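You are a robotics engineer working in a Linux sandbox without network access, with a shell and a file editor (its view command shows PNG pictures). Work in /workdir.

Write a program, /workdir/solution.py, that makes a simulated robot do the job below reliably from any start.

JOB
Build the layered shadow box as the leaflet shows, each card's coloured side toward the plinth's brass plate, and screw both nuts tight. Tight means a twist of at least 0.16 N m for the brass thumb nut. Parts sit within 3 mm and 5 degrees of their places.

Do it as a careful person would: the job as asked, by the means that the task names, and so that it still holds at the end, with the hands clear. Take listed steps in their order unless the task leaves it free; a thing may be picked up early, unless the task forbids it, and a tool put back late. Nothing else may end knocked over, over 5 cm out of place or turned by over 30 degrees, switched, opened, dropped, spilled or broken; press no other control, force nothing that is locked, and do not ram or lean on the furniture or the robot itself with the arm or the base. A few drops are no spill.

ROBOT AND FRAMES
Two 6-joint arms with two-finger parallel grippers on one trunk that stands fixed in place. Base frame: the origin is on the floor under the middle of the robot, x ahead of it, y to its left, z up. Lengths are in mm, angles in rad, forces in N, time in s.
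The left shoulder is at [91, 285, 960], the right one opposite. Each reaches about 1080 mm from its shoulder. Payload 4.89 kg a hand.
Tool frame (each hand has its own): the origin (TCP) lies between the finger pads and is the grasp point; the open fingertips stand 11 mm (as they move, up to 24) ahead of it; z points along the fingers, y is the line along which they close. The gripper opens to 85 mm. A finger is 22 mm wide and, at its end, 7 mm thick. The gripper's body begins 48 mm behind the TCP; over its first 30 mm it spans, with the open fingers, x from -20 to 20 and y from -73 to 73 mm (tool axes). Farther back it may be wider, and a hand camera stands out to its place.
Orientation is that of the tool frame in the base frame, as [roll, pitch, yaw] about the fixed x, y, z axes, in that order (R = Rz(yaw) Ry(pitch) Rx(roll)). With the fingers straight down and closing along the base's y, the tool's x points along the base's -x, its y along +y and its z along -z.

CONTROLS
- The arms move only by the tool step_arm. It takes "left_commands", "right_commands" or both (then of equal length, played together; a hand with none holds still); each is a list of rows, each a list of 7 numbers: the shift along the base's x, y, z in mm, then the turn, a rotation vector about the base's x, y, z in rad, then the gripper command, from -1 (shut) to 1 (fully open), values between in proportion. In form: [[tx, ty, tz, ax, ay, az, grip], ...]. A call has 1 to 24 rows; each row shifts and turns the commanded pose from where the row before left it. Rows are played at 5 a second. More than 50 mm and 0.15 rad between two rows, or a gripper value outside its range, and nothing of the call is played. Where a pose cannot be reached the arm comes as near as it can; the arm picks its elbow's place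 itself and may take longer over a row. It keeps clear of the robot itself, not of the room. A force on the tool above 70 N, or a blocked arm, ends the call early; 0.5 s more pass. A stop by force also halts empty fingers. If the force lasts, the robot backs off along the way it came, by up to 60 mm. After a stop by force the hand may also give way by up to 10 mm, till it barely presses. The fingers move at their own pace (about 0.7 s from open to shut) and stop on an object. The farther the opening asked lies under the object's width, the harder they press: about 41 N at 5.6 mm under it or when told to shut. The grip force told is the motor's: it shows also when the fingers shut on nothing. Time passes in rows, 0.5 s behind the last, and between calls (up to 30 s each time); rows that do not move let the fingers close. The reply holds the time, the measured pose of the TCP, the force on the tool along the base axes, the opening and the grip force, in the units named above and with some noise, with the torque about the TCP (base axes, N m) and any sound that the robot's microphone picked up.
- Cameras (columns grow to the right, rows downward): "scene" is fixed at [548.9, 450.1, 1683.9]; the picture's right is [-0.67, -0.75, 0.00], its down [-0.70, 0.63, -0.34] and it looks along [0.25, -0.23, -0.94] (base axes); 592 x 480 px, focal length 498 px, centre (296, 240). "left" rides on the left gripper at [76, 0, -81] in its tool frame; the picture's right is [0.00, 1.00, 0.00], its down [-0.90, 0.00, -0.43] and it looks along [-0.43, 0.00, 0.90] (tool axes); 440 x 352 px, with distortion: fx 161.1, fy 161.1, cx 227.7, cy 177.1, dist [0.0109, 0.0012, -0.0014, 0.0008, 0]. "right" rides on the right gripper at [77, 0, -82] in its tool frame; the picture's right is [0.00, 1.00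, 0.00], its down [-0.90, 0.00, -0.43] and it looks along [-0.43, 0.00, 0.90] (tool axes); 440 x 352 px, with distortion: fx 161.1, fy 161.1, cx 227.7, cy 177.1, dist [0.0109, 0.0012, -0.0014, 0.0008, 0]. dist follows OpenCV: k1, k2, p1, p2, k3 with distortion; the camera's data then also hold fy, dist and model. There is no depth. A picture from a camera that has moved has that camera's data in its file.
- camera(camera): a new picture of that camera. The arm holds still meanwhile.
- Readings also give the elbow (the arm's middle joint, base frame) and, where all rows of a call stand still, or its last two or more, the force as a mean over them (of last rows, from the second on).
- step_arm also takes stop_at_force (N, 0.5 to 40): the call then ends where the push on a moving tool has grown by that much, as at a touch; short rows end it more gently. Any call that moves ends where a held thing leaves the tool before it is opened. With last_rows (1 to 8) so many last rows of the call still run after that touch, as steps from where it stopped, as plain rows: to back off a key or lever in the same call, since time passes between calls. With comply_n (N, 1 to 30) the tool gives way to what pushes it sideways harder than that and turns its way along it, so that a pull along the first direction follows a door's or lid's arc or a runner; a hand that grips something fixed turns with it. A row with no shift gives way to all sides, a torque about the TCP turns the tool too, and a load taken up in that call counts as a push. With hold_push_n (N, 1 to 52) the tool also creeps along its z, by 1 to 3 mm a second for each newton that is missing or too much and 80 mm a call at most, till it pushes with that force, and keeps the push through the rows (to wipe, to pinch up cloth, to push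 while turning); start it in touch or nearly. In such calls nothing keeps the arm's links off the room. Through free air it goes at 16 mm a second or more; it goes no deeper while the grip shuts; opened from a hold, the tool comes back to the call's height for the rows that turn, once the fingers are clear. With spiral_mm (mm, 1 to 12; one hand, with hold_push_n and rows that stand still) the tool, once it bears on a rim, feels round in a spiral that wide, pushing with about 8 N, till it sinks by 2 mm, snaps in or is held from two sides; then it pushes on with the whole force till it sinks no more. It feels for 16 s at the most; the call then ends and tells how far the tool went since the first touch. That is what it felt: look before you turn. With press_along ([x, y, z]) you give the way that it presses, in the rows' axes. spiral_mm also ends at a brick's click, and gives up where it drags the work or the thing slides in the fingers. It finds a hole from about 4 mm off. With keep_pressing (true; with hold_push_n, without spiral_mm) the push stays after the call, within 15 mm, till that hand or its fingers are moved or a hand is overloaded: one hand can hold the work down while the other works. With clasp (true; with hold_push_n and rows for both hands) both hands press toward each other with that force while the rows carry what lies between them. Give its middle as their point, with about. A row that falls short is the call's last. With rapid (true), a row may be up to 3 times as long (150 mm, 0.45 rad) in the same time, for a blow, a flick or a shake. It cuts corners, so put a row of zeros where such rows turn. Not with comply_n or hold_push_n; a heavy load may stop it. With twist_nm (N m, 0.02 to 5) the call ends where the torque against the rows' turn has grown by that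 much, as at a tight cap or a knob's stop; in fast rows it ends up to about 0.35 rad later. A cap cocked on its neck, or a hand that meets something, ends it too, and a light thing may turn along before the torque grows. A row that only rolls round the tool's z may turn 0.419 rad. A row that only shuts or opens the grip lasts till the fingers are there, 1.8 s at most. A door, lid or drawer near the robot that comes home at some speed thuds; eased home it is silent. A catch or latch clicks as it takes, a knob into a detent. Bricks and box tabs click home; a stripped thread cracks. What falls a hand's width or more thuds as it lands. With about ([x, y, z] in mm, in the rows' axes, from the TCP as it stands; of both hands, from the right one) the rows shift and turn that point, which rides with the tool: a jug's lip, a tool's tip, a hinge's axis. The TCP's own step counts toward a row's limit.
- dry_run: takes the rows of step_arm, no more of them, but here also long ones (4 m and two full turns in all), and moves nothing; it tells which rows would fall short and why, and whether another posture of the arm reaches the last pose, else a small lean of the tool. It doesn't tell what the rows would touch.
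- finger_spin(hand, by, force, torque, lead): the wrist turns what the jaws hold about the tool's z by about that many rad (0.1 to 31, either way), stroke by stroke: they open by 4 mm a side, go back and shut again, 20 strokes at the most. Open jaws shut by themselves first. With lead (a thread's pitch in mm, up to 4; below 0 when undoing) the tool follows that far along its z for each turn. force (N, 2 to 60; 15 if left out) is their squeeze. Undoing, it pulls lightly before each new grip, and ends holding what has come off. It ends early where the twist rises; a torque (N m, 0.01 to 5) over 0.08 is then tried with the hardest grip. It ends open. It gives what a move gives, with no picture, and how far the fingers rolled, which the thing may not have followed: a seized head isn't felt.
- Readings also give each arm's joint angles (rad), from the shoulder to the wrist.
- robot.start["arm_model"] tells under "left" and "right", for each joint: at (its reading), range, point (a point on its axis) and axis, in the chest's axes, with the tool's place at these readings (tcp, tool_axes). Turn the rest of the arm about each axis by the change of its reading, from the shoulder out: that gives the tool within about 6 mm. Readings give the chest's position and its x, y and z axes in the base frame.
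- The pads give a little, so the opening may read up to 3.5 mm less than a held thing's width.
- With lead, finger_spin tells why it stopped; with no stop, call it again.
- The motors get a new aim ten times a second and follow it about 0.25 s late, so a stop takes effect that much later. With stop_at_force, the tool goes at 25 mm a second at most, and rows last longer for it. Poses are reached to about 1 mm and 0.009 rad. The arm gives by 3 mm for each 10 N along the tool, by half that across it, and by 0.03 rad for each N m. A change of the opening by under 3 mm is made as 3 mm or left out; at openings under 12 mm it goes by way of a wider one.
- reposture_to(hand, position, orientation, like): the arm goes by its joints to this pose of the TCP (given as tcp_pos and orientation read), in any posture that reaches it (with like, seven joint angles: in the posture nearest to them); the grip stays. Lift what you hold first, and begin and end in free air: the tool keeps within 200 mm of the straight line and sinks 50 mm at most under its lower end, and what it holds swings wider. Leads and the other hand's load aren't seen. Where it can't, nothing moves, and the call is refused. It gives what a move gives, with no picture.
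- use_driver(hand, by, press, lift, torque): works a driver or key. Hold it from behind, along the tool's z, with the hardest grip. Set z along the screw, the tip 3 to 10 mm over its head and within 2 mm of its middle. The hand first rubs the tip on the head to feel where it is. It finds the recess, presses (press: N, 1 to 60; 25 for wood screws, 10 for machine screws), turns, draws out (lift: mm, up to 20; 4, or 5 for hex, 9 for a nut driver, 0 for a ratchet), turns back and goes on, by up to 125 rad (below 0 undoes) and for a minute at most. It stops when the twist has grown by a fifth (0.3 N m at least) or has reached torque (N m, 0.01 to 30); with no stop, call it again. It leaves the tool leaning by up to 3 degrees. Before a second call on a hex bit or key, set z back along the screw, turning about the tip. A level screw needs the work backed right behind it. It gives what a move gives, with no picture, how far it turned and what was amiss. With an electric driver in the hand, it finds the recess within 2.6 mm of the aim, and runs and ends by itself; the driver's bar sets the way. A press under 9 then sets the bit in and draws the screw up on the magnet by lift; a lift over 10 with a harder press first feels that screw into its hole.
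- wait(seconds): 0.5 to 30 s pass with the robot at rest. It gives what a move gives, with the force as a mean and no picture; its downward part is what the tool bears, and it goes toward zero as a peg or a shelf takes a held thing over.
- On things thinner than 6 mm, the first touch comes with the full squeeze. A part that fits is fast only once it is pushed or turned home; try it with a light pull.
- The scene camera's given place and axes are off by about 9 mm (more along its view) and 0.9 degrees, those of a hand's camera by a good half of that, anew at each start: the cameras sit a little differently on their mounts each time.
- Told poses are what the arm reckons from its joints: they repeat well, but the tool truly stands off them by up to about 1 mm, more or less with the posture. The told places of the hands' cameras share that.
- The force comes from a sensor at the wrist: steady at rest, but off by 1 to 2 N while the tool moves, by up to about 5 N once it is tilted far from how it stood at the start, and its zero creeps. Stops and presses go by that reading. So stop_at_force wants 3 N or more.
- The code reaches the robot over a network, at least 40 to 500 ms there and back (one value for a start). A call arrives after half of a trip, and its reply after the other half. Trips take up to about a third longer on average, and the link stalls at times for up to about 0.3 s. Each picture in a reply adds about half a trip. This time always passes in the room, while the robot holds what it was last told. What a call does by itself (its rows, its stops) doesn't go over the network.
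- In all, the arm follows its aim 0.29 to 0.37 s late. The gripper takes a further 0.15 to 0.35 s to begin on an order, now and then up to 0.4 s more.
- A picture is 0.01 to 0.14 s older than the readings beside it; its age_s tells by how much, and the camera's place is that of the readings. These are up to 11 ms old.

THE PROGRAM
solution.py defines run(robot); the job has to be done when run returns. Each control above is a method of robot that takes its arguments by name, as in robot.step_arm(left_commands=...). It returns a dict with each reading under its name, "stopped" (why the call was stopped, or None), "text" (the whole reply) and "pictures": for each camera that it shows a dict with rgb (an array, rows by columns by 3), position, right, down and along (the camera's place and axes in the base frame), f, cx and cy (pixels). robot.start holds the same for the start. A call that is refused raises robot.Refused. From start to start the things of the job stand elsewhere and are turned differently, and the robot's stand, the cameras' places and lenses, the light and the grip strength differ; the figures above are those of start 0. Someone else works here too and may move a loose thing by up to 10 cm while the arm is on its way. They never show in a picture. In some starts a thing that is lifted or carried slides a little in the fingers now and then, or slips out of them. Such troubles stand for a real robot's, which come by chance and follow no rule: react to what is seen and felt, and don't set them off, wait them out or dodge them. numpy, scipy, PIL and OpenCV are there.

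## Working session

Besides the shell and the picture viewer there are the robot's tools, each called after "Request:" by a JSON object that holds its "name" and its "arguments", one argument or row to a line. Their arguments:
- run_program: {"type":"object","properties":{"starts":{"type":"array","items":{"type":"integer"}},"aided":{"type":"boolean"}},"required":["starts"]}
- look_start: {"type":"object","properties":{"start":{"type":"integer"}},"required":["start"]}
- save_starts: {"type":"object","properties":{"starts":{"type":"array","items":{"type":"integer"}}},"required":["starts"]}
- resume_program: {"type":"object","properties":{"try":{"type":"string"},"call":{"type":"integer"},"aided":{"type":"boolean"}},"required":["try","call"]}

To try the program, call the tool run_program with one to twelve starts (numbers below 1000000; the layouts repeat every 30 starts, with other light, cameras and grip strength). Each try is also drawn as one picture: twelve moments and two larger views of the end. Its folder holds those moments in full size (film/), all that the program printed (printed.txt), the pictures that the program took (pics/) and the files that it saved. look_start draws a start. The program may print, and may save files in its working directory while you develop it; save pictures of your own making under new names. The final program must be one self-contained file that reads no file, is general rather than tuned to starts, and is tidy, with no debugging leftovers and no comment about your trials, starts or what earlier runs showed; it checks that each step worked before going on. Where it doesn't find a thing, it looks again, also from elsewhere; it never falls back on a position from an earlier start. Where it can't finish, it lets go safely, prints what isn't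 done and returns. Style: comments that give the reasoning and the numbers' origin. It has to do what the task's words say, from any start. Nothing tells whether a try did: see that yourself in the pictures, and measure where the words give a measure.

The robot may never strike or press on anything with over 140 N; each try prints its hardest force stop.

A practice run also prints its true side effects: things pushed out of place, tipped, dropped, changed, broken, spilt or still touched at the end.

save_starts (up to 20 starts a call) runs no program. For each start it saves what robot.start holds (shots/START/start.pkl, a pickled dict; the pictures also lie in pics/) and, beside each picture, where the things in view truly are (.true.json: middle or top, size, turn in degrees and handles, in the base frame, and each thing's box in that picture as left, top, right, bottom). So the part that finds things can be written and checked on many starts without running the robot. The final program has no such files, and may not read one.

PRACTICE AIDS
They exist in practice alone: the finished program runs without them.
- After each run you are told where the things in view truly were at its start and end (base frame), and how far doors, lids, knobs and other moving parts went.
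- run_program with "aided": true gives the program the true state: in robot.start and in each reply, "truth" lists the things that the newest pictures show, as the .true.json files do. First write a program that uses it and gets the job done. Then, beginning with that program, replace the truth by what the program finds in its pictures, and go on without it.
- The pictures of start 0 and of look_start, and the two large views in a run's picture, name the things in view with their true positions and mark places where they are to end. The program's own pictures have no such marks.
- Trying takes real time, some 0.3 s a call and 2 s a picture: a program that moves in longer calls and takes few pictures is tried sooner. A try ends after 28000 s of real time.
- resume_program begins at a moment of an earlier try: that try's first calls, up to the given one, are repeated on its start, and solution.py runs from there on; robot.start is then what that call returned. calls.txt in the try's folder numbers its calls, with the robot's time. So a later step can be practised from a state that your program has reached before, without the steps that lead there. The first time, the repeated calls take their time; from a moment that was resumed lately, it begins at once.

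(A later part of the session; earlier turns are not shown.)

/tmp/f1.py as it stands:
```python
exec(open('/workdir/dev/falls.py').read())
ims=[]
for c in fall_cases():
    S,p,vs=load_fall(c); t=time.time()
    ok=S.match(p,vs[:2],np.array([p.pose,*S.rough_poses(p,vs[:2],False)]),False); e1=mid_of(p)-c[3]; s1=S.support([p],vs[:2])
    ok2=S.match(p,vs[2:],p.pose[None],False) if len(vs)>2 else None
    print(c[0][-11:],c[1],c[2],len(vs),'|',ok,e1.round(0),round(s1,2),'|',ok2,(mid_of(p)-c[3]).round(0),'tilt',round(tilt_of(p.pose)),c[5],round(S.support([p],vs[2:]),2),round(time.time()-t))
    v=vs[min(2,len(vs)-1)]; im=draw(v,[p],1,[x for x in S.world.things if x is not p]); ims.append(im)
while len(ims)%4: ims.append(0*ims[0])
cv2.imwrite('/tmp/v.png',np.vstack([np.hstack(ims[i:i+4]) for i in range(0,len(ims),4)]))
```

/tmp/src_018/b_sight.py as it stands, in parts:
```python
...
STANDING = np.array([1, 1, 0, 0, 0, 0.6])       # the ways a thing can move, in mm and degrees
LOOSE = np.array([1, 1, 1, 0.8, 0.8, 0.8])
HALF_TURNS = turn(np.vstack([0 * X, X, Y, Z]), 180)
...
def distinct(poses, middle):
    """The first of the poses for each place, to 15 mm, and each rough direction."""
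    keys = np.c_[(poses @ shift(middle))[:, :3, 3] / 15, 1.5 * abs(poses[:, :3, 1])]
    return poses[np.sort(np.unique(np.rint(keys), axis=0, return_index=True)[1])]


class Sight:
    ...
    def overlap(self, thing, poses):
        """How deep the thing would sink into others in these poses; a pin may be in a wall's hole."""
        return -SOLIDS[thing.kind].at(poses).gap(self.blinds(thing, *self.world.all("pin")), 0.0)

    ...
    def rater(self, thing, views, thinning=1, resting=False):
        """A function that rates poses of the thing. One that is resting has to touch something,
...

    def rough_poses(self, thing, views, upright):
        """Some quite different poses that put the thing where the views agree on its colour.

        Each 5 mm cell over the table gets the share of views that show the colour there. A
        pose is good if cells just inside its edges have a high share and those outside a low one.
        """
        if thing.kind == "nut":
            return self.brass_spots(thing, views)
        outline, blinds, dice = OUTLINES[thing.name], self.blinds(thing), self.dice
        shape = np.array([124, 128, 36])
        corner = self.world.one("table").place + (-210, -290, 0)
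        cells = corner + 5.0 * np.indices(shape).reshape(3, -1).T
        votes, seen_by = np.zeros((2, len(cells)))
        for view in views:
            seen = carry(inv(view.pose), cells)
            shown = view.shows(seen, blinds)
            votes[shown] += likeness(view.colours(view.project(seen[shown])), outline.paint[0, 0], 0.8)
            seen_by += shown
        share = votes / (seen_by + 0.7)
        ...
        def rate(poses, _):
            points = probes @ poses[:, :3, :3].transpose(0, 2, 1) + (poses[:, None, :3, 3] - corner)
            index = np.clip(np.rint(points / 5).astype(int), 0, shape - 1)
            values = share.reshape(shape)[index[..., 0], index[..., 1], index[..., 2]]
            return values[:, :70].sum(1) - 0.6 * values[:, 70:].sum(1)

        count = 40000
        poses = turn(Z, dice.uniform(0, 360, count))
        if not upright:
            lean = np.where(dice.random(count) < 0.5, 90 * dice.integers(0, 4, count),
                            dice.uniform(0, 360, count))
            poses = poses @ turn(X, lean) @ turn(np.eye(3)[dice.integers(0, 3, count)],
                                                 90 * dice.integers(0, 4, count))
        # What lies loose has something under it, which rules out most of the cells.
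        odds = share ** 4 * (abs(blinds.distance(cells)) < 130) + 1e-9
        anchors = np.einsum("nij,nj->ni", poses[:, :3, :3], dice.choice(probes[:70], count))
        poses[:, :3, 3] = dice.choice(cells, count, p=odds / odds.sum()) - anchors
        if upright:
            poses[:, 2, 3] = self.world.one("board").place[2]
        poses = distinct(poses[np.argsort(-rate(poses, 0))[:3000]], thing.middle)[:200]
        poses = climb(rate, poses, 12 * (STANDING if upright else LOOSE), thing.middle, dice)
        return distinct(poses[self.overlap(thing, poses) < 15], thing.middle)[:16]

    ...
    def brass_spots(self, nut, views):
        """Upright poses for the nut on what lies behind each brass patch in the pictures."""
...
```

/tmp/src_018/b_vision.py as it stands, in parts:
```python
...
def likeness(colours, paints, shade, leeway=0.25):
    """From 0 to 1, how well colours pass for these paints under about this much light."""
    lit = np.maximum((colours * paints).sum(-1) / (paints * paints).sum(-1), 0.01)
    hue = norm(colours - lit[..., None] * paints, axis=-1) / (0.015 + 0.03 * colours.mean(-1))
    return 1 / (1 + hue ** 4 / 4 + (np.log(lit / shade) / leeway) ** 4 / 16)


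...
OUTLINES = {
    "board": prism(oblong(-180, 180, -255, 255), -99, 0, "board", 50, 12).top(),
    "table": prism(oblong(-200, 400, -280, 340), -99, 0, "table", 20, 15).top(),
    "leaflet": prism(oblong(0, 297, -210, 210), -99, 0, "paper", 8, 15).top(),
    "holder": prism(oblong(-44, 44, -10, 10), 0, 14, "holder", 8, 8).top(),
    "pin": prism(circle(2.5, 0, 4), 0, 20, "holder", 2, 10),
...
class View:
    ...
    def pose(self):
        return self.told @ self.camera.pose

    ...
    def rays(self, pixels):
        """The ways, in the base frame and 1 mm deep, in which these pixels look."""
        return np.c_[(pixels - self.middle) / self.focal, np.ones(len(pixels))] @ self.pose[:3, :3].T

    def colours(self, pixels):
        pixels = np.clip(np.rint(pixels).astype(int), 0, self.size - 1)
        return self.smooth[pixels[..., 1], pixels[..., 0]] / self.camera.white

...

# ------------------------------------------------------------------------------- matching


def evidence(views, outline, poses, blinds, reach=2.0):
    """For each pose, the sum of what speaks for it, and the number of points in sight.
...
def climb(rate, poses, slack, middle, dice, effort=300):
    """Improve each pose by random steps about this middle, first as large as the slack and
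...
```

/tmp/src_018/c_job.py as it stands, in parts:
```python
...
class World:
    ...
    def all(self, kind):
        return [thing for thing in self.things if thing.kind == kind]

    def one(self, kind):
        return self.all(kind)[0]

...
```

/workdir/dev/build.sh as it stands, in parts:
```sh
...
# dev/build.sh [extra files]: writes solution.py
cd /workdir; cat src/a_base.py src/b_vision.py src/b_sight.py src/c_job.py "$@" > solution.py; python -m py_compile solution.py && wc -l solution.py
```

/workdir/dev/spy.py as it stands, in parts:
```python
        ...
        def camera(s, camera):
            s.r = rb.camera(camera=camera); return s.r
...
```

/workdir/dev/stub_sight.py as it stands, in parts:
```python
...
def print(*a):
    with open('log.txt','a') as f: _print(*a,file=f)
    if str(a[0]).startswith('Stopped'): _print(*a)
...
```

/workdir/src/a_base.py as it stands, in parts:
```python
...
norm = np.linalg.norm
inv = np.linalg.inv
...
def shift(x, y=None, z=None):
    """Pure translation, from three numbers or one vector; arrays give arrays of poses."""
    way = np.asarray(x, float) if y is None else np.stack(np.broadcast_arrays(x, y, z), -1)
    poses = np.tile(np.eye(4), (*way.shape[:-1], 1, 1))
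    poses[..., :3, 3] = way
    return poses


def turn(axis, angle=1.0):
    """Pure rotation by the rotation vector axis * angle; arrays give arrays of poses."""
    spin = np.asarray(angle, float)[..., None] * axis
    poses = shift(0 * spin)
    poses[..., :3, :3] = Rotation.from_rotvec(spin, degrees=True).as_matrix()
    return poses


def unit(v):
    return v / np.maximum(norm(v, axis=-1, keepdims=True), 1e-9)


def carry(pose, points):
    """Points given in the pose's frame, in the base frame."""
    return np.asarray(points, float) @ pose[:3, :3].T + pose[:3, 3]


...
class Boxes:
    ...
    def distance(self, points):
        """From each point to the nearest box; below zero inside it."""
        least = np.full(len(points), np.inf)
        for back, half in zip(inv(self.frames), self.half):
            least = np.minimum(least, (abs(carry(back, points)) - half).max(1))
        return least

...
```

View /tmp/v.png

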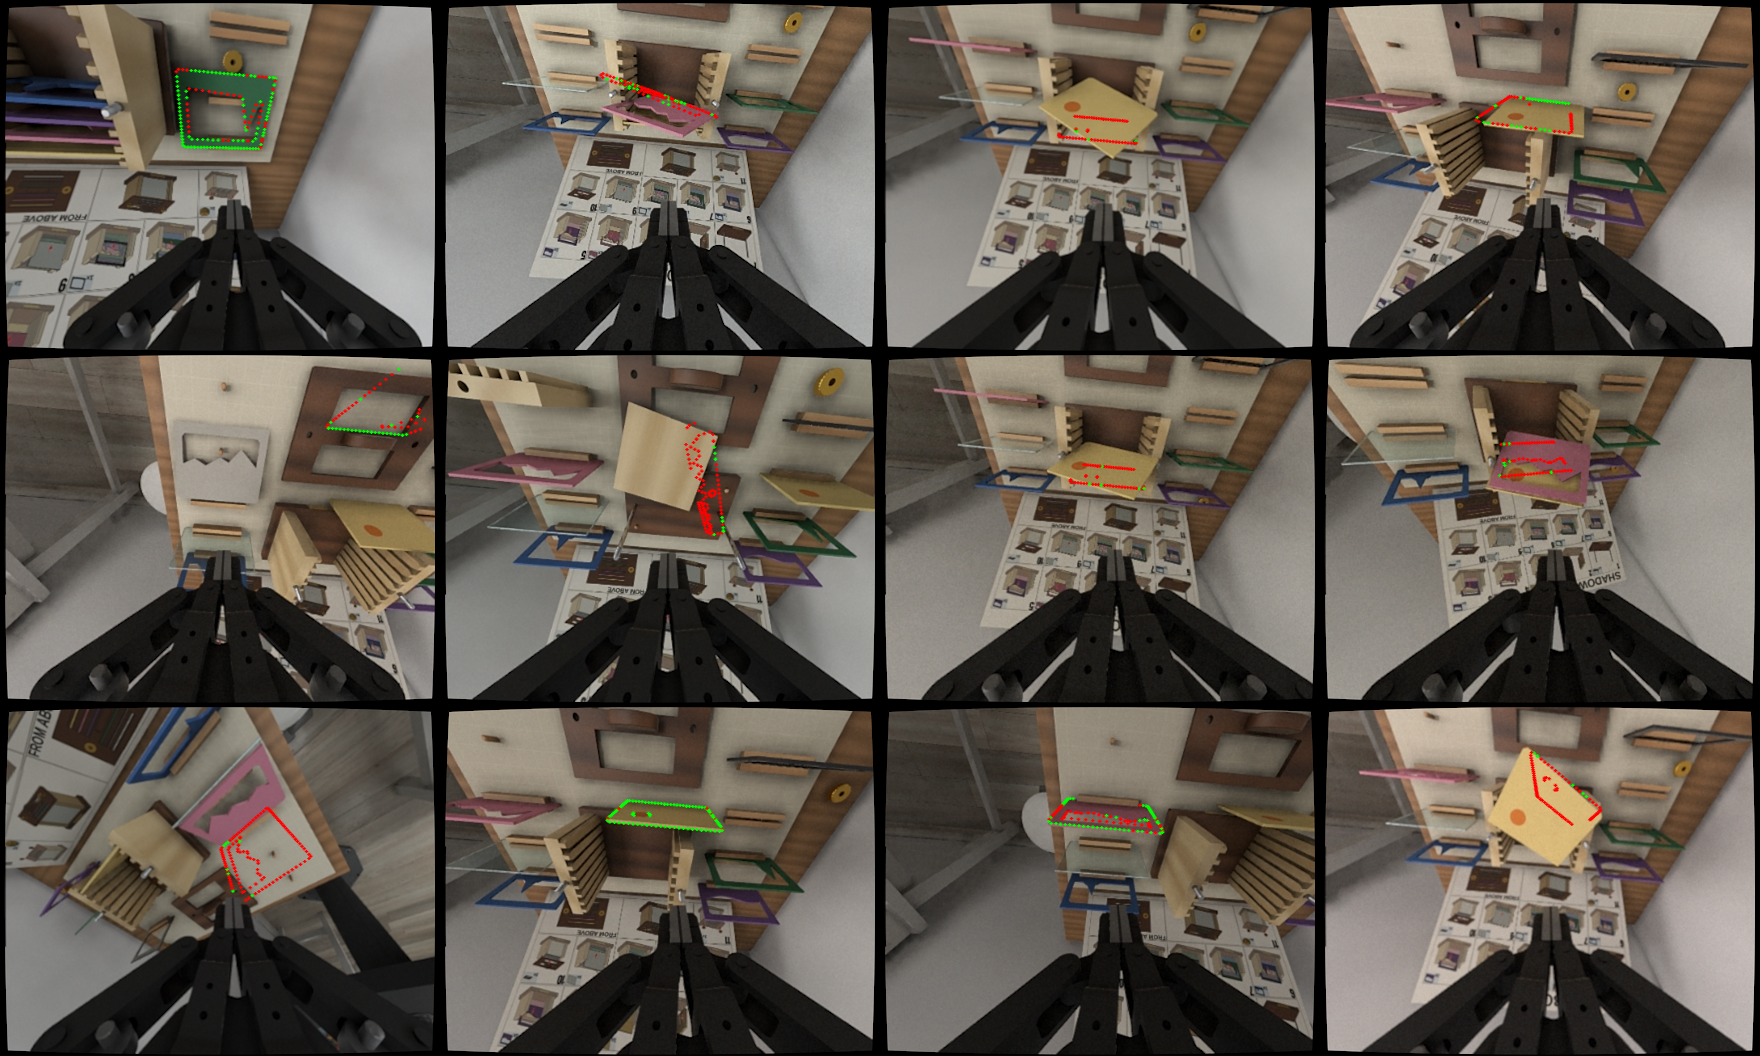

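```bash
cd /workdir && python -c "import cv2;print(cv2.__version__, cv2.createLineSegmentDetector())" && python - <<'EOF'
p='src/b_vision.py'; s=open(p).read()
def sub(old,new,cnt=1):
    global s
    assert s.count(old)>=1, old
    s=s.replace(old,new,cnt)
sub('''

# ------------------------------------------------------------------------------- matching
''','''
    def strokes(self, paints):
        """The ends, in pixels, of straight edges that have one of these paints on their right."""
        detector = cv2.createLineSegmentDetector(quant=1.0)
        red, green, blue = np.moveaxis(self.smooth / self.camera.white, 2, 0)
        found = [detector.detect(np.uint8(np.clip(200 * image, 0, 255)))[0]
                 for image in (green, blue, 0.6 + 2 * (red - green), 0.6 + 2 * (blue - green))]
        ends = np.vstack([np.zeros((0, 1, 4))] + [some for some in found if some is not None]).reshape(-1, 2, 2)
        ends = np.vstack([ends, ends[:, ::-1]])
        way = ends[:, 1] - ends[:, 0]
        beside = (ends[:, :1] + np.array([[0.25], [0.5], [0.75]]) * way[:, None]
                  + 2.5 * unit(way)[:, None, ::-1] * (-1, 1))
        match = np.max([likeness(self.colours(beside), paint, 0.8) for paint in paints], axis=0).mean(1)
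        merit = match * norm(way, axis=1)
        return ends[np.argsort(-merit)[:min(160, np.count_nonzero(merit > 7))]]

    def oblongs(self, paints, width, height):
        """Poses of the middle of an oblong of this size for each three edges that may bound it.

        The first and the third edge are parallel, so they run along the line that their planes
        of sight share. The second is square to that, and its known length gives the distance.
        """
        ends = self.strokes(paints)
        start, end = (unit(self.rays(ends[:, k])) for k in (0, 1))
        plane = unit(np.cross(start, end))
        corner = np.cross(plane[:, None], plane)
        square, corner = norm(corner, axis=2), unit(corner)
        gaps = norm(corner - end[:, None], axis=2), norm(corner - start, axis=2)
        length = norm(end - start, axis=1)
        follows = ((square > 0.3) & (np.maximum(*gaps) < 0.25)
                   & (gaps[0] + 0.6 * length[:, None] < norm(corner - start[:, None], axis=2))
                   & (gaps[1] + 0.6 * length < norm(corner - end, axis=2)))
        a, b, c = np.nonzero(follows[:, :, None] & follows)
        p, q = corner[a, b], corner[b, c]
        inward = unit(np.cross(plane[a], plane[c]))
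        inward *= np.sign((inward * plane[b]).sum(1, keepdims=True))
        along = unit(np.cross(inward, plane[b]))
        along *= np.sign((np.cross(p, along) * plane[b]).sum(1, keepdims=True))
        far = (np.cross(along, q) * plane[b]).sum(1, keepdims=True) / norm(np.cross(p, q), axis=1, keepdims=True)
        poses = []
        for base, side, x in ((width, height, along), (height, width, inward)):
            poses.append(shift(self.pose[:3, 3] - base * far * p + (base * along + side * inward) / 2))
            z = along + inward - x
            poses[-1][:, :3, :3] = np.stack([x, np.cross(z, x), z], 2)
        return np.concatenate(poses)


# ------------------------------------------------------------------------------- matching
''')
open(p,'w').write(s)

p='src/b_sight.py'; s=open(p).read()
sub('''    def rough_poses(self, thing, views, upright):
        """Some quite different poses that put the thing where the views agree on its colour.
''','''    def fallen_poses(self, thing, views):
        """Some quite different poses that put the thing's large face on edges in the pictures."""
        stance = {"card": np.eye(4), "wall": turn(Z, 90), "roof": turn(X, 90)}[thing.kind]
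        outline, table = OUTLINES[thing.name], self.world.one("table")
        size = abs(stance[:3, :3] @ np.ptp(outline.point, axis=0))
        faces = np.concatenate([view.oblongs(outline.paint[0], size[0], size[2]) for view in views[-4:]])
        faces = faces[(abs(carry(inv(table.pose), faces[:, :3, 3]) - (30, 30, 90)) < (280, 330, 115)).all(1)]
        faces = faces[np.unique(np.rint(np.c_[faces[:, :3, 3] / 5, 12 * abs(faces[:, :3, 1]),
                                              6 * abs(faces[:, :3, 0])]), axis=0, return_index=True)[1]]
        poses = np.concatenate([faces @ half @ stance @ shift(-thing.middle) for half in HALF_TURNS[:2]])
        if not len(poses):
            return poses
        rate = self.rater(thing, views, 1 + len(outline.point) // 40)
        merit = np.concatenate([rate(poses[k:k + 2000], 4.0) for k in range(0, len(poses), 2000)])
        poses = climb(rate, poses[np.argsort(-merit)[:60]], 5 * LOOSE, thing.middle, self.dice)
        return distinct(poses[self.overlap(thing, poses) < 15], thing.middle)[:10]

    def rough_poses(self, thing, views, upright):
        """Some quite different poses that put the thing where the views agree on its colour.
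''')
sub('''            return self.brass_spots(thing, views)
''','''            return self.brass_spots(thing, views)
        if not upright:
            return self.fallen_poses(thing, views)
''')
a=s.index("        if not upright:\n            lean ="); b=s.index("        # What lies loose has")
s=s[:a]+s[b:]
sub('''        if upright:
            poses[:, 2, 3] = self''','''        poses[:, 2, 3] = self''')
sub("12 * (STANDING if upright else LOOSE)","12 * STANDING")
open(p,'w').write(s)
EOF
python /tmp/f1.py
```

```text
4.12.0 < cv2.LineSegmentDetector 0x7fb4b5258c10>
/021_start0 34 green card 5 | False [-44. -69.  33.] 0.05 | False [-44. -69.  33.] tilt 0 90.0 0.05 8
021_start10 19 pink card 5 | True [0. 1. 0.] 0.62 | True [-1.  1.  0.] tilt 33 34.0 0.55 7
021_start12 14 yellow card 5 | False [ -52.  189. -132.] 0.43 | True [ -62.  185. -121.] tilt 83 42.0 0.35 6
021_start14 14 yellow card 5 | True [-0. -1. -0.] 0.7 | True [-0. -0. -0.] tilt 9 9.0 0.65 6
021_start14 20 pink card 5 | False [-33. 182.  -6.] 0.34 | False [-33. 182.  -6.] tilt 95 100.0 0.24 7
021_start19 7 wall 5 | True [ 0.  1. -0.] 0.49 | True [-0.  1. -0.] tilt 77 77.0 0.55 6
/021_start2 14 yellow card 5 | False [ -67.  191. -135.] 0.39 | True [ -70.  190. -131.] tilt 96 29.0 0.37 6
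/021_start2 20 pink card 5 | False [ -60.  189. -140.] 0.36 | True [ -58.  188. -143.] tilt 92 30.0 0.34 7
021_start20 19 pink card 5 | False [-152.  182.  -44.] 0.38 | False [-152.  175.  -42.] tilt 82 46.0 0.36 6
/021_start5 14 yellow card 5 | False [  5. 147. -38.] 0.35 | False [  5. 147. -38.] tilt 87 0.0 0.17 6
/021_start5 20 pink card 5 | True [ 0.  1. -2.] 0.63 | True [ 0.  1. -1.] tilt 3 4.0 0.5 8
/021_start8 14 yellow card 5 | True [ -33.  180. -110.] 0.33 | False [ -33.  180. -110.] tilt 92 90.0 0.11 6
```

```bash
cd /workdir; ls; wc -l src/*.py dev/*; cat dev/build.sh
```

```text
__pycache__
dev
pics
runs
shots
solution.py
src
start0
   454 src/a_base.py
   576 src/b_sight.py
   489 src/b_vision.py
   634 src/c_job.py
     3 dev/build.sh
    33 dev/collect.py
    22 dev/drop.py
    11 dev/ex1.py
    33 dev/ex2.py
    38 dev/ex3.py
    37 dev/ex4.py
    23 dev/ex5.py
    16 dev/ex6.py
    38 dev/exlib.py
    19 dev/falls.py
    14 dev/geo.py
    77 dev/lab.py
     3 dev/lg.sh
    66 dev/meas.py
    45 dev/mock.py
     3 dev/mockall.sh
    15 dev/mont.py
     7 dev/only_survey.py
     5 dev/par.sh
    10 dev/r1.py
     9 dev/smoke.py
    88 dev/spy.py
   122 dev/stub_sight.py
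  2890 total
#!/bin/bash
# dev/build.sh [extra files]: writes solution.py
cd /workdir; cat src/a_base.py src/b_vision.py src/b_sight.py src/c_job.py "$@" > solution.py; python -m py_compile solution.py && wc -l solution.py
```

```bash
cd /workdir; cat src/a_base.py
```

```text
"""Build the layered shadow box and screw its two thumb nuts tight.

The left arm does the work, because the right one cannot reach the plinth. The right hand
serves as a second camera that sees a carried card from the front.

Lengths are in mm and angles in degrees. A pose is a 4x4 matrix in the base frame.
"""
import collections
import contextlib
import itertools
import operator

import cv2
import numpy as np
from scipy.optimize import linear_sum_assignment
from scipy.sparse.csgraph import dijkstra
from scipy.spatial.transform import Rotation


class Trouble(Exception):
    """A step did not go as planned and may be tried again."""


class Slipped(Trouble):
    """The carried part has left the fingers."""


class NoWay(Trouble):
    """The arm cannot get there without touching something."""


class GiveUp(Exception):
    """The job cannot be finished."""


# ------------------------------------------------------------------------------- geometry

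X, Y, Z = np.eye(3)
DOWN = np.diag([-1.0, 1.0, -1.0, 1.0])     # fingers straight down, camera toward the robot
norm = np.linalg.norm
inv = np.linalg.inv
first = operator.itemgetter(0)             # options are tuples that begin with their merit


def shift(x, y=None, z=None):
    """Pure translation, from three numbers or one vector; arrays give arrays of poses."""
    way = np.asarray(x, float) if y is None else np.stack(np.broadcast_arrays(x, y, z), -1)
    poses = np.tile(np.eye(4), (*way.shape[:-1], 1, 1))
    poses[..., :3, 3] = way
    return poses


def turn(axis, angle=1.0):
    """Pure rotation by the rotation vector axis * angle; arrays give arrays of poses."""
    spin = np.asarray(angle, float)[..., None] * axis
    poses = shift(0 * spin)
    poses[..., :3, :3] = Rotation.from_rotvec(spin, degrees=True).as_matrix()
    return poses


def unit(v):
    return v / np.maximum(norm(v, axis=-1, keepdims=True), 1e-9)


def carry(pose, points):
    """Points given in the pose's frame, in the base frame."""
    return np.asarray(points, float) @ pose[:3, :3].T + pose[:3, 3]


def frame(origin, z, x_hint):
    """The pose with this z axis whose x axis is nearest to x_hint."""
    pose = shift(origin)
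    pose[:3, 2] = unit(np.asarray(z, float))
    pose[:3, 1] = unit(np.cross(pose[:3, 2], x_hint))
    pose[:3, 0] = np.cross(pose[:3, 1], pose[:3, 2])
    return pose


def between(a, b):
    """Translation and rotation vector, in base axes, that lead from pose a to pose b."""
    spin = Rotation.from_matrix(b[:3, :3] @ a[:3, :3].T).as_rotvec(degrees=True)
    return b[:3, 3] - a[:3, 3], spin


def sweep(a, b, step=12.0):
    """Poses along the straight way from a to b; a degree moves the wrist by about 3 mm."""
    way, spin = between(a, b)
    share = np.linspace(0, 1, int((norm(way) + 3 * norm(spin)) / step) + 2)[:, None]
    poses = np.tile(a, (len(share), 1, 1))
    poses[:, :3, 3] += share * way
    poses[:, :3, :3] = Rotation.from_rotvec(share * spin, degrees=True).as_matrix() @ a[:3, :3]
    return poses


def tilt_of(pose):
    return np.degrees(np.arccos(np.clip(pose[2, 2], -1, 1)))


def yaw_of(pose):
    return np.degrees(np.arctan2(pose[1, 0], pose[0, 0]))


class Boxes:
    """Oriented boxes: frames (..., k, 4, 4) at their middles and half sizes (k, 3)."""

    def __init__(self, frames, half):
        self.frames, self.half = frames, half

    @staticmethod
    def of(*extents):
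        """From (x0, x1, y0, y1, z0, z1) tuples."""
        ends = np.array(extents, float).reshape(-1, 3, 2)
        return Boxes(shift(ends.mean(2)), np.ptp(ends, axis=2) / 2)

    @staticmethod
    def join(sets):
        sets = sets or [Boxes.of()]
        return Boxes(np.concatenate([s.frames for s in sets], axis=-3),
                     np.concatenate([s.half for s in sets]))

    def at(self, poses):
        return Boxes(poses[..., None, :, :] @ self.frames, self.half)

    def gaps(self, others, cap=30.0):
        """For each of this set's poses, the clearance of each box to each of the fixed boxes
        `others`, at most cap."""
        frames = self.frames.reshape(-1, len(self.half), 4, 4)
        local = np.einsum("mij,nkj->nkmi", inv(others.frames)[:, :3], frames[..., 3])
        rough = norm(np.maximum(abs(local) - others.half, 0), axis=-1)
        n, k, m = np.nonzero(rough - norm(self.half, axis=1)[:, None] < cap)
        # Separating-axis test on the pairs that are near: 3 + 3 face normals, 9 edge pairs.
        rel = inv(others.frames)[m] @ frames[n, k]
        r, t, a, b = rel[:, :3, :3], rel[:, :3, 3], others.half[m], self.half[k]
        q = abs(r)
        i, j = [1, 2, 0], [2, 0, 1]
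        edges = (abs(t[:, j, None] * r[:, i] - t[:, i, None] * r[:, j])
                 - a[:, i, None] * q[:, j] - a[:, j, None] * q[:, i]
                 - b[:, None, i] * q[:, :, j] - b[:, None, j] * q[:, :, i])
        edges = np.where(q < 0.999, edges / np.sqrt(np.maximum(1 - q * q, 1e-6)), -np.inf)
        apart = np.hstack([abs(t) - a - np.einsum("pij,pj->pi", q, b),
                           abs(np.einsum("pij,pi->pj", r, t)) - b - np.einsum("pij,pi->pj", q, a),
                           edges.reshape(-1, 9)]).max(1)
        gaps = np.full(rough.shape, cap)
        gaps[n, k, m] = np.minimum(apart, cap)
        return gaps

    def gap(self, others, cap=30.0):
        return self.gaps(others, cap).min((1, 2), initial=cap)

    def distance(self, points):
        """From each point to the nearest box; below zero inside it."""
        least = np.full(len(points), np.inf)
        for back, half in zip(inv(self.frames), self.half):
            least = np.minimum(least, (abs(carry(back, points)) - half).max(1))
        return least

    def hit(self, eye, rays):
        """At which multiple of each ray from the eye it first enters a box."""
        least = np.full(len(rays), np.inf)
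        for back, half in zip(inv(self.frames), self.half):
            start, ray = carry(back, eye), rays @ back[:3, :3].T + 1e-9
            near, far = (-half - start) / ray, (half - start) / ray
            enter, leave = np.minimum(near, far).max(1), np.maximum(near, far).min(1)
            least = np.where((0 < enter) & (enter < np.minimum(leave, least)), enter, least)
        return least


# ------------------------------------------------------------------------------- the parts
# Sizes were measured in calibrated pictures. Each part's origin is the middle of its foot.

PLINTH_TOP = 20.0           # the brass plate is on the plinth's -y face
ROD_X, ROD_TOP = 70.0, 141.0
WALL_X, WALL_HEIGHT = 67.0, 101.0       # a wall's middle; its grooves face its own +x
CARD_HEIGHT = 100.0         # a card's coloured side is its -y face
GROOVE_PITCH = 14.0
ROOF_THICKNESS, CREST_TOP = 8.0, 38.0
NUT_COLLAR, NUT_HEAD, NUT_HEIGHT = 5.0, 10.0, 15.0      # the head's underside, middle and top
BOARD_THICKNESS = 9.0
ROOM_WALL = 350.0           # from the middle of the board's place on the table

# The leaflet's order, from the back of the box to the front.
LAYERS = ("yellow card", "pink card", "purple card", "blue card", "green card", "black card",
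          "clear pane")

SOLIDS = {
    "plinth": Boxes.of((-88, 88, -62, 62, 0, PLINTH_TOP),
                       (-73, -67, -3, 3, PLINTH_TOP, ROD_TOP), (67, 73, -3, 3, PLINTH_TOP, ROD_TOP)),
    "wall": Boxes.of((-10, 4, -56, 56, 0, WALL_HEIGHT), (-10, 10, -52, 52, 0, WALL_HEIGHT)),
    "card": Boxes.of((-62, 62, -1.5, 1.5, 0, CARD_HEIGHT)),
    "roof": Boxes.of(*((-88, 88, y0, y1, 0, ROOF_THICKNESS) for y0, y1 in ((-9, 9), (-62, -48), (48, 62))),
                     (-88, -50, -62, 62, 0, ROOF_THICKNESS), (50, 88, -62, 62, 0, ROOF_THICKNESS),
                     (-26, 26, -6, 6, ROOF_THICKNESS, CREST_TOP)),
    "nut": Boxes.of((-12, 12, -12, 12, 0, NUT_HEIGHT)),
    "holder": Boxes.of((-44, 44, -10, -2, 0, 14), (-44, 44, 2, 10, 0, 14)),
    "pin": Boxes.of((-3, 3, -3, 3, 0, 21)),
    # The board's origin is the middle of its top, with x pointing away from the robot.
    "board": Boxes.of((-180, 180, -255, 255, -BOARD_THICKNESS, 0)),
    # The table's origin lies under the board's; the room's wall runs along its left edge.
    "table": Boxes.of((-200, 400, -280, 340, -40, 0), (-900, 600, ROOM_WALL, 450, -700, 1200)),
    # The leaflet's origin is the middle of its lower edge; x runs up its leaning face.
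    "leaflet": Boxes.of((0, 305, -210, 210, -10, 0)),
}
GRIP_WIDTH = {"wall": 20.0, "card": 3.0, "roof": 12.0, "nut": 24.0}


class Thing:
    def __init__(self, name, kind, pose):
        self.name, self.kind, self.pose = name, kind, pose

    @property
    def boxes(self):
        return SOLIDS[self.kind].at(self.pose)

    @property
    def place(self):
        return self.pose[:3, 3]

    @property
    def middle(self):
        """The middle of its main box, in its own frame."""
        return SOLIDS[self.kind].frames[0, :3, 3]


# ------------------------------------------------------------------------------- the arms


def fingertip(opening):
    """How far the fingertips stand ahead of the TCP: they swing on links 57 mm long."""
    return 24.2 - 57 + np.sqrt(57 ** 2 - (opening / 2 - 5) ** 2)


def gripper_boxes(opening):
    """Pads, finger links, knuckles, palm, camera, its bracket and flange in the tool's frame.
    The sizes were found by touching the table's edge."""
    tip, inner = fingertip(opening), opening / 2
    knuckle = 63 + opening / 8.5
    sides = [(-x, x, s * inner, s * (inner + y), back, front) for s in (-1, 1)
             for x, y, back, front in ((11, 7.5, tip - 38, tip), (8, 13.5, tip - 42, tip - 6),
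                                       (16, 36, tip - 62, tip - 41),
                                       (20, 18 + (knuckle - inner) / 2, -55, tip - 62))]
    return Boxes.of(*sides, (-20, 20, -inner, inner, -55, -48),
                    (-20, 20, -knuckle, knuckle, -84, -55),
                    (-38, 38, -38, 38, -150, -75), (38, 108, -24, 24, -125, -70),
                    (-54, -38, -17, 17, -125, -78), (-42, 42, -42, 42, -285, -150))


class Posture:
    """Closed-form inverse kinematics of one arm for an array of tool poses.

    The lengths are read off robot.start["arm_model"]: the base axis stands at (60, +-420),
    the shoulder at z 960, the links are 425 and 392 long, the wrist's centre lies 242 behind
    the TCP and 134 inward of the arm's plane, and the wrist's two offsets are 100 and 127.
    """

    def __init__(self, side, poses):
        self.shoulder = np.array([60.0, 420.0 * side, 960.0])
        z = poses[:, :3, 2]
        self.centre = poses[:, :3, 3] - 242 * z
        out = self.centre - self.shoulder
        heading = (np.arctan2(out[:, 1], out[:, 0])
                   + side * np.arcsin(134 / np.maximum(norm(out[:, :2], axis=1), 135)))
        self.normal = np.stack([-np.sin(heading), np.cos(heading), 0 * heading], 1)
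        self.link = unit(np.cross(z, self.normal))
        self.wrist = self.centre - 100 * self.link + 127 * side * self.normal
        self.stretch = norm(self.wrist - self.shoulder, axis=1)
        self.roll = np.degrees(np.arccos(np.clip(-(poses[:, :3, 0] * self.link).sum(1), -1, 1)))
        self.skew = np.degrees(np.arcsin(np.clip(abs((z * self.normal).sum(1)), 0, 1)))
        along = unit(self.wrist - self.shoulder)
        bend = np.arccos(np.clip((self.stretch ** 2 + 392 ** 2 - 425 ** 2)
                                 / (2 * 392 * self.stretch), -1, 1))[:, None]
        self.forearm = np.cos(bend) * along - np.sin(bend) * np.cross(along, self.normal)
        self.fold = 90 + np.degrees(np.arctan2(-(self.forearm * self.link).sum(1),
                                               (np.cross(self.forearm, self.normal) * self.link).sum(1)))
        self.inward = -side * self.normal

    def spare(self, room_wall):
        """The least reserve, in mm or degrees, to any of the arm's limits."""
        return np.min([814 - self.stretch,              # 817 is a straight elbow
                       self.stretch - 200,
                       168 - self.roll,                 # the last joint turns +-175
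                       178 - self.fold,                # the wrist's first joint ends at 183
                       65 - self.skew,                  # at 90 the wrist is singular
                       room_wall - 88 - self.wrist[:, 1]], axis=0)  # its housing is 75 thick

    def boxes(self):
        """The wrist's housings, the forearm, and the upper arm, which lies 138 inward of it."""
        forearm, inward = self.forearm, self.inward
        upper = self.wrist - 392 * forearm - self.shoulder
        frames = np.tile(np.eye(4), (len(forearm), 4, 1, 1))
        for k, (middle, x) in enumerate(((self.centre - 50 * self.link, self.link),
                                         (self.wrist + 64 * inward, self.link),
                                         (self.wrist - 196 * forearm, forearm),
                                         (self.shoulder + upper / 2 + 138 * inward, unit(upper)))):
            frames[:, k, :3] = np.stack([x, self.normal, np.cross(x, self.normal), middle], 2)
        return Boxes(frames, np.array([[90.0, 45, 45], [45, 110, 45], [230, 45, 45], [275, 70, 65]]))


class Arm:
    """One arm: its readings, what it carries, and moves that keep clear of the known things."""

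    def __init__(self, world, hand):
        self.world, self.hand = world, hand
        self.side = 1 if hand == "left" else -1
        self.asked = 85.0           # the opening asked for
        self.load = None            # the carried Thing
        self.hold = None            # its pose in the tool's frame
        self.first_hold = None      # the same as it was when the fingers shut

    # -- state

    def reading(self, name):
        return self.world.readings[f"{self.hand}_{name}"]

    @property
    def pose(self):
        pose = shift(self.reading("tcp_pos"))
        pose[:3, :3] = Rotation.from_euler("xyz", self.reading("orientation")).as_matrix()
        return pose

    @property
    def opening(self):
        return self.reading("opening")

    def boxes(self, poses=None, opening=None):
        poses = self.pose[None] if poses is None else poses
        opening = self.opening if opening is None else opening
        return Boxes.join([gripper_boxes(opening).at(poses), Posture(self.side, poses).boxes()])

    def laden(self, poses, opening):
        """The arm's boxes with those of its load."""
        load = [SOLIDS[self.load.kind].at(poses @ self.hold)] if self.load else []
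        return Boxes.join([self.boxes(poses, opening), *load])

    def spare(self, poses):
        return Posture(self.side, poses).spare(self.world.room_wall)

    # -- planning

    def route(self, goal, margin):
        """Poses to pass on the way to the goal, or None: the shortest way through a small
        graph of poses above both ends, whose edges are checked only when a way uses them."""
        start = self.pose
        fixed = self.world.obstacles(self, self.load)

        def free(poses):
            gaps = self.laden(poses, max(self.opening, self.asked)).gaps(fixed)
            return np.c_[gaps.reshape(len(poses), -1), self.spare(poses) + margin]

        nodes = [start, goal]
        for end in (start, goal):
            home = unit((Posture(self.side, end[None]).shoulder - end[:3, 3]) * (1, 1, 0))
            nodes += [shift(up * Z + back * home) @ end
                      for up in (0, 25, 60, 100, 150) for back in (0, 20, 50, 120) if up + back]
            nodes += [shift(-back * end[:3, 2]) @ end for back in (30, 80)]
        for x, y, z in itertools.product((560, 700), (150, 320), (1020, 1100)):
            place = shift(x, y if self.side > 0 else y - 400, z)
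            nodes += [place @ turn(Z, yaw) @ DOWN for yaw in (-120, -50, 50, 120)]
        nodes = np.array(nodes)
        room = free(nodes)
        if room[1].min() < -3:
            return None
        # What is close together at either end may stay as close on the way.
        need = np.minimum(margin, room[:2].min(0) - 1.5)
        nodes = nodes[(room >= need).all(1)]
        cosine = (np.einsum("aij,bij->ab", nodes[:, :3, :3], nodes[:, :3, :3]) - 1) / 2
        cost = (40 + norm(nodes[:, None, :3, 3] - nodes[None, :, :3, 3], axis=2)
                + 4 * np.degrees(np.arccos(np.clip(cosine, -1, 1))))
        checked = set()
        while True:
            length, before = dijkstra(cost, indices=0, return_predecessors=True)
            if np.isinf(length[1]):
                return None
            way = [1]
            while way[0]:
                way.insert(0, before[way[0]])
            for a, b in zip(way, way[1:]):
                if (a, b) not in checked:
                    if (free(sweep(nodes[a], nodes[b])) < need).any():
                        cost[a, b] = cost[b, a] = np.inf
                        break
                    checked.add((a, b))
            else:
                return list(nodes[way[1:]])

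    # -- moving

    def rows(self, way=np.zeros(3), spin=np.zeros(3), step=36.0, swing=7.5):
        """Equal rows for a straight move, each of at most step mm and swing degrees."""
        count = int(np.ceil(max(norm(way) / step, norm(spin) / swing, 1e-6)))
        row = [*(np.asarray(way) / count), *np.radians(spin / count), self.asked / 42.5 - 1]
        return [[float(v) for v in row]] * count

    def take(self, reply):
        """Note a reply's readings, and whether the load is still between the fingers."""
        self.world.readings = reply
        if self.load:
            self.load.pose = self.pose @ self.hold
            if self.opening < GRIP_WIDTH[self.load.kind] / 3 or "left the tool" in str(reply["stopped"]):
                name, self.load = self.load.name, None
                raise Slipped(f"the {name} slipped out of the fingers")
        return reply["stopped"]

    def play(self, rows, **options):
        """Play rows; returns why they were stopped, if they were."""
        for k in range(0, len(rows), 24):
            commands = {f"{self.hand}_commands": rows[k:k + 24]}
            stopped = self.take(self.world.robot.step_arm(**commands, **options))
            if stopped:
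                return stopped
        return None

    def follow(self, poses, step=36.0):
        """Go through the poses, pausing at each so that the lagging arm cuts no corner."""
        rows = []
        for a, b in zip([self.pose] + poses, poses):
            rows += self.rows(*between(a, b), step) + self.rows()
        stopped = self.play(rows)
        if stopped:
            raise Trouble(f"the {self.hand} arm was {stopped}")
        if max(map(norm, between(self.pose, poses[-1]))) > 10:
            raise NoWay(f"the {self.hand} arm fell short of its goal")

    def travel(self, goal, opening=None):
        if opening is not None:
            self.asked = opening
        way = self.route(goal, 10.0) or self.route(goal, 4.0) or self.route(goal, 1.0)
        if way is None:
            raise NoWay(f"no free way for the {self.hand} arm")
        self.follow(way)

    def settle(self, goal, point=np.zeros(3)):
        """Go straight to the goal and take out what is left of the error at this tool point."""
        self.follow([goal], step=15.0)
        for _ in range(3):
            error = carry(goal, point) - carry(self.pose, point)
            spin = between(self.pose, goal)[1]
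            if norm(spin) > 0.45:
                self.follow([goal])
            elif norm(error) > 0.35:
                self.follow([shift(error) @ self.pose])
            else:
                break

    def feel(self, way, force, speed=25.0):
        """Move straight until the push grows by force; returns whether it touched."""
        return bool(self.play(self.rows(way, step=speed / 5) + self.rows(), stop_at_force=force))

    def grip(self, opening):
        self.asked = opening
        self.play(self.rows())

    def release(self, opening):
        self.load = None
        self.grip(opening)
```

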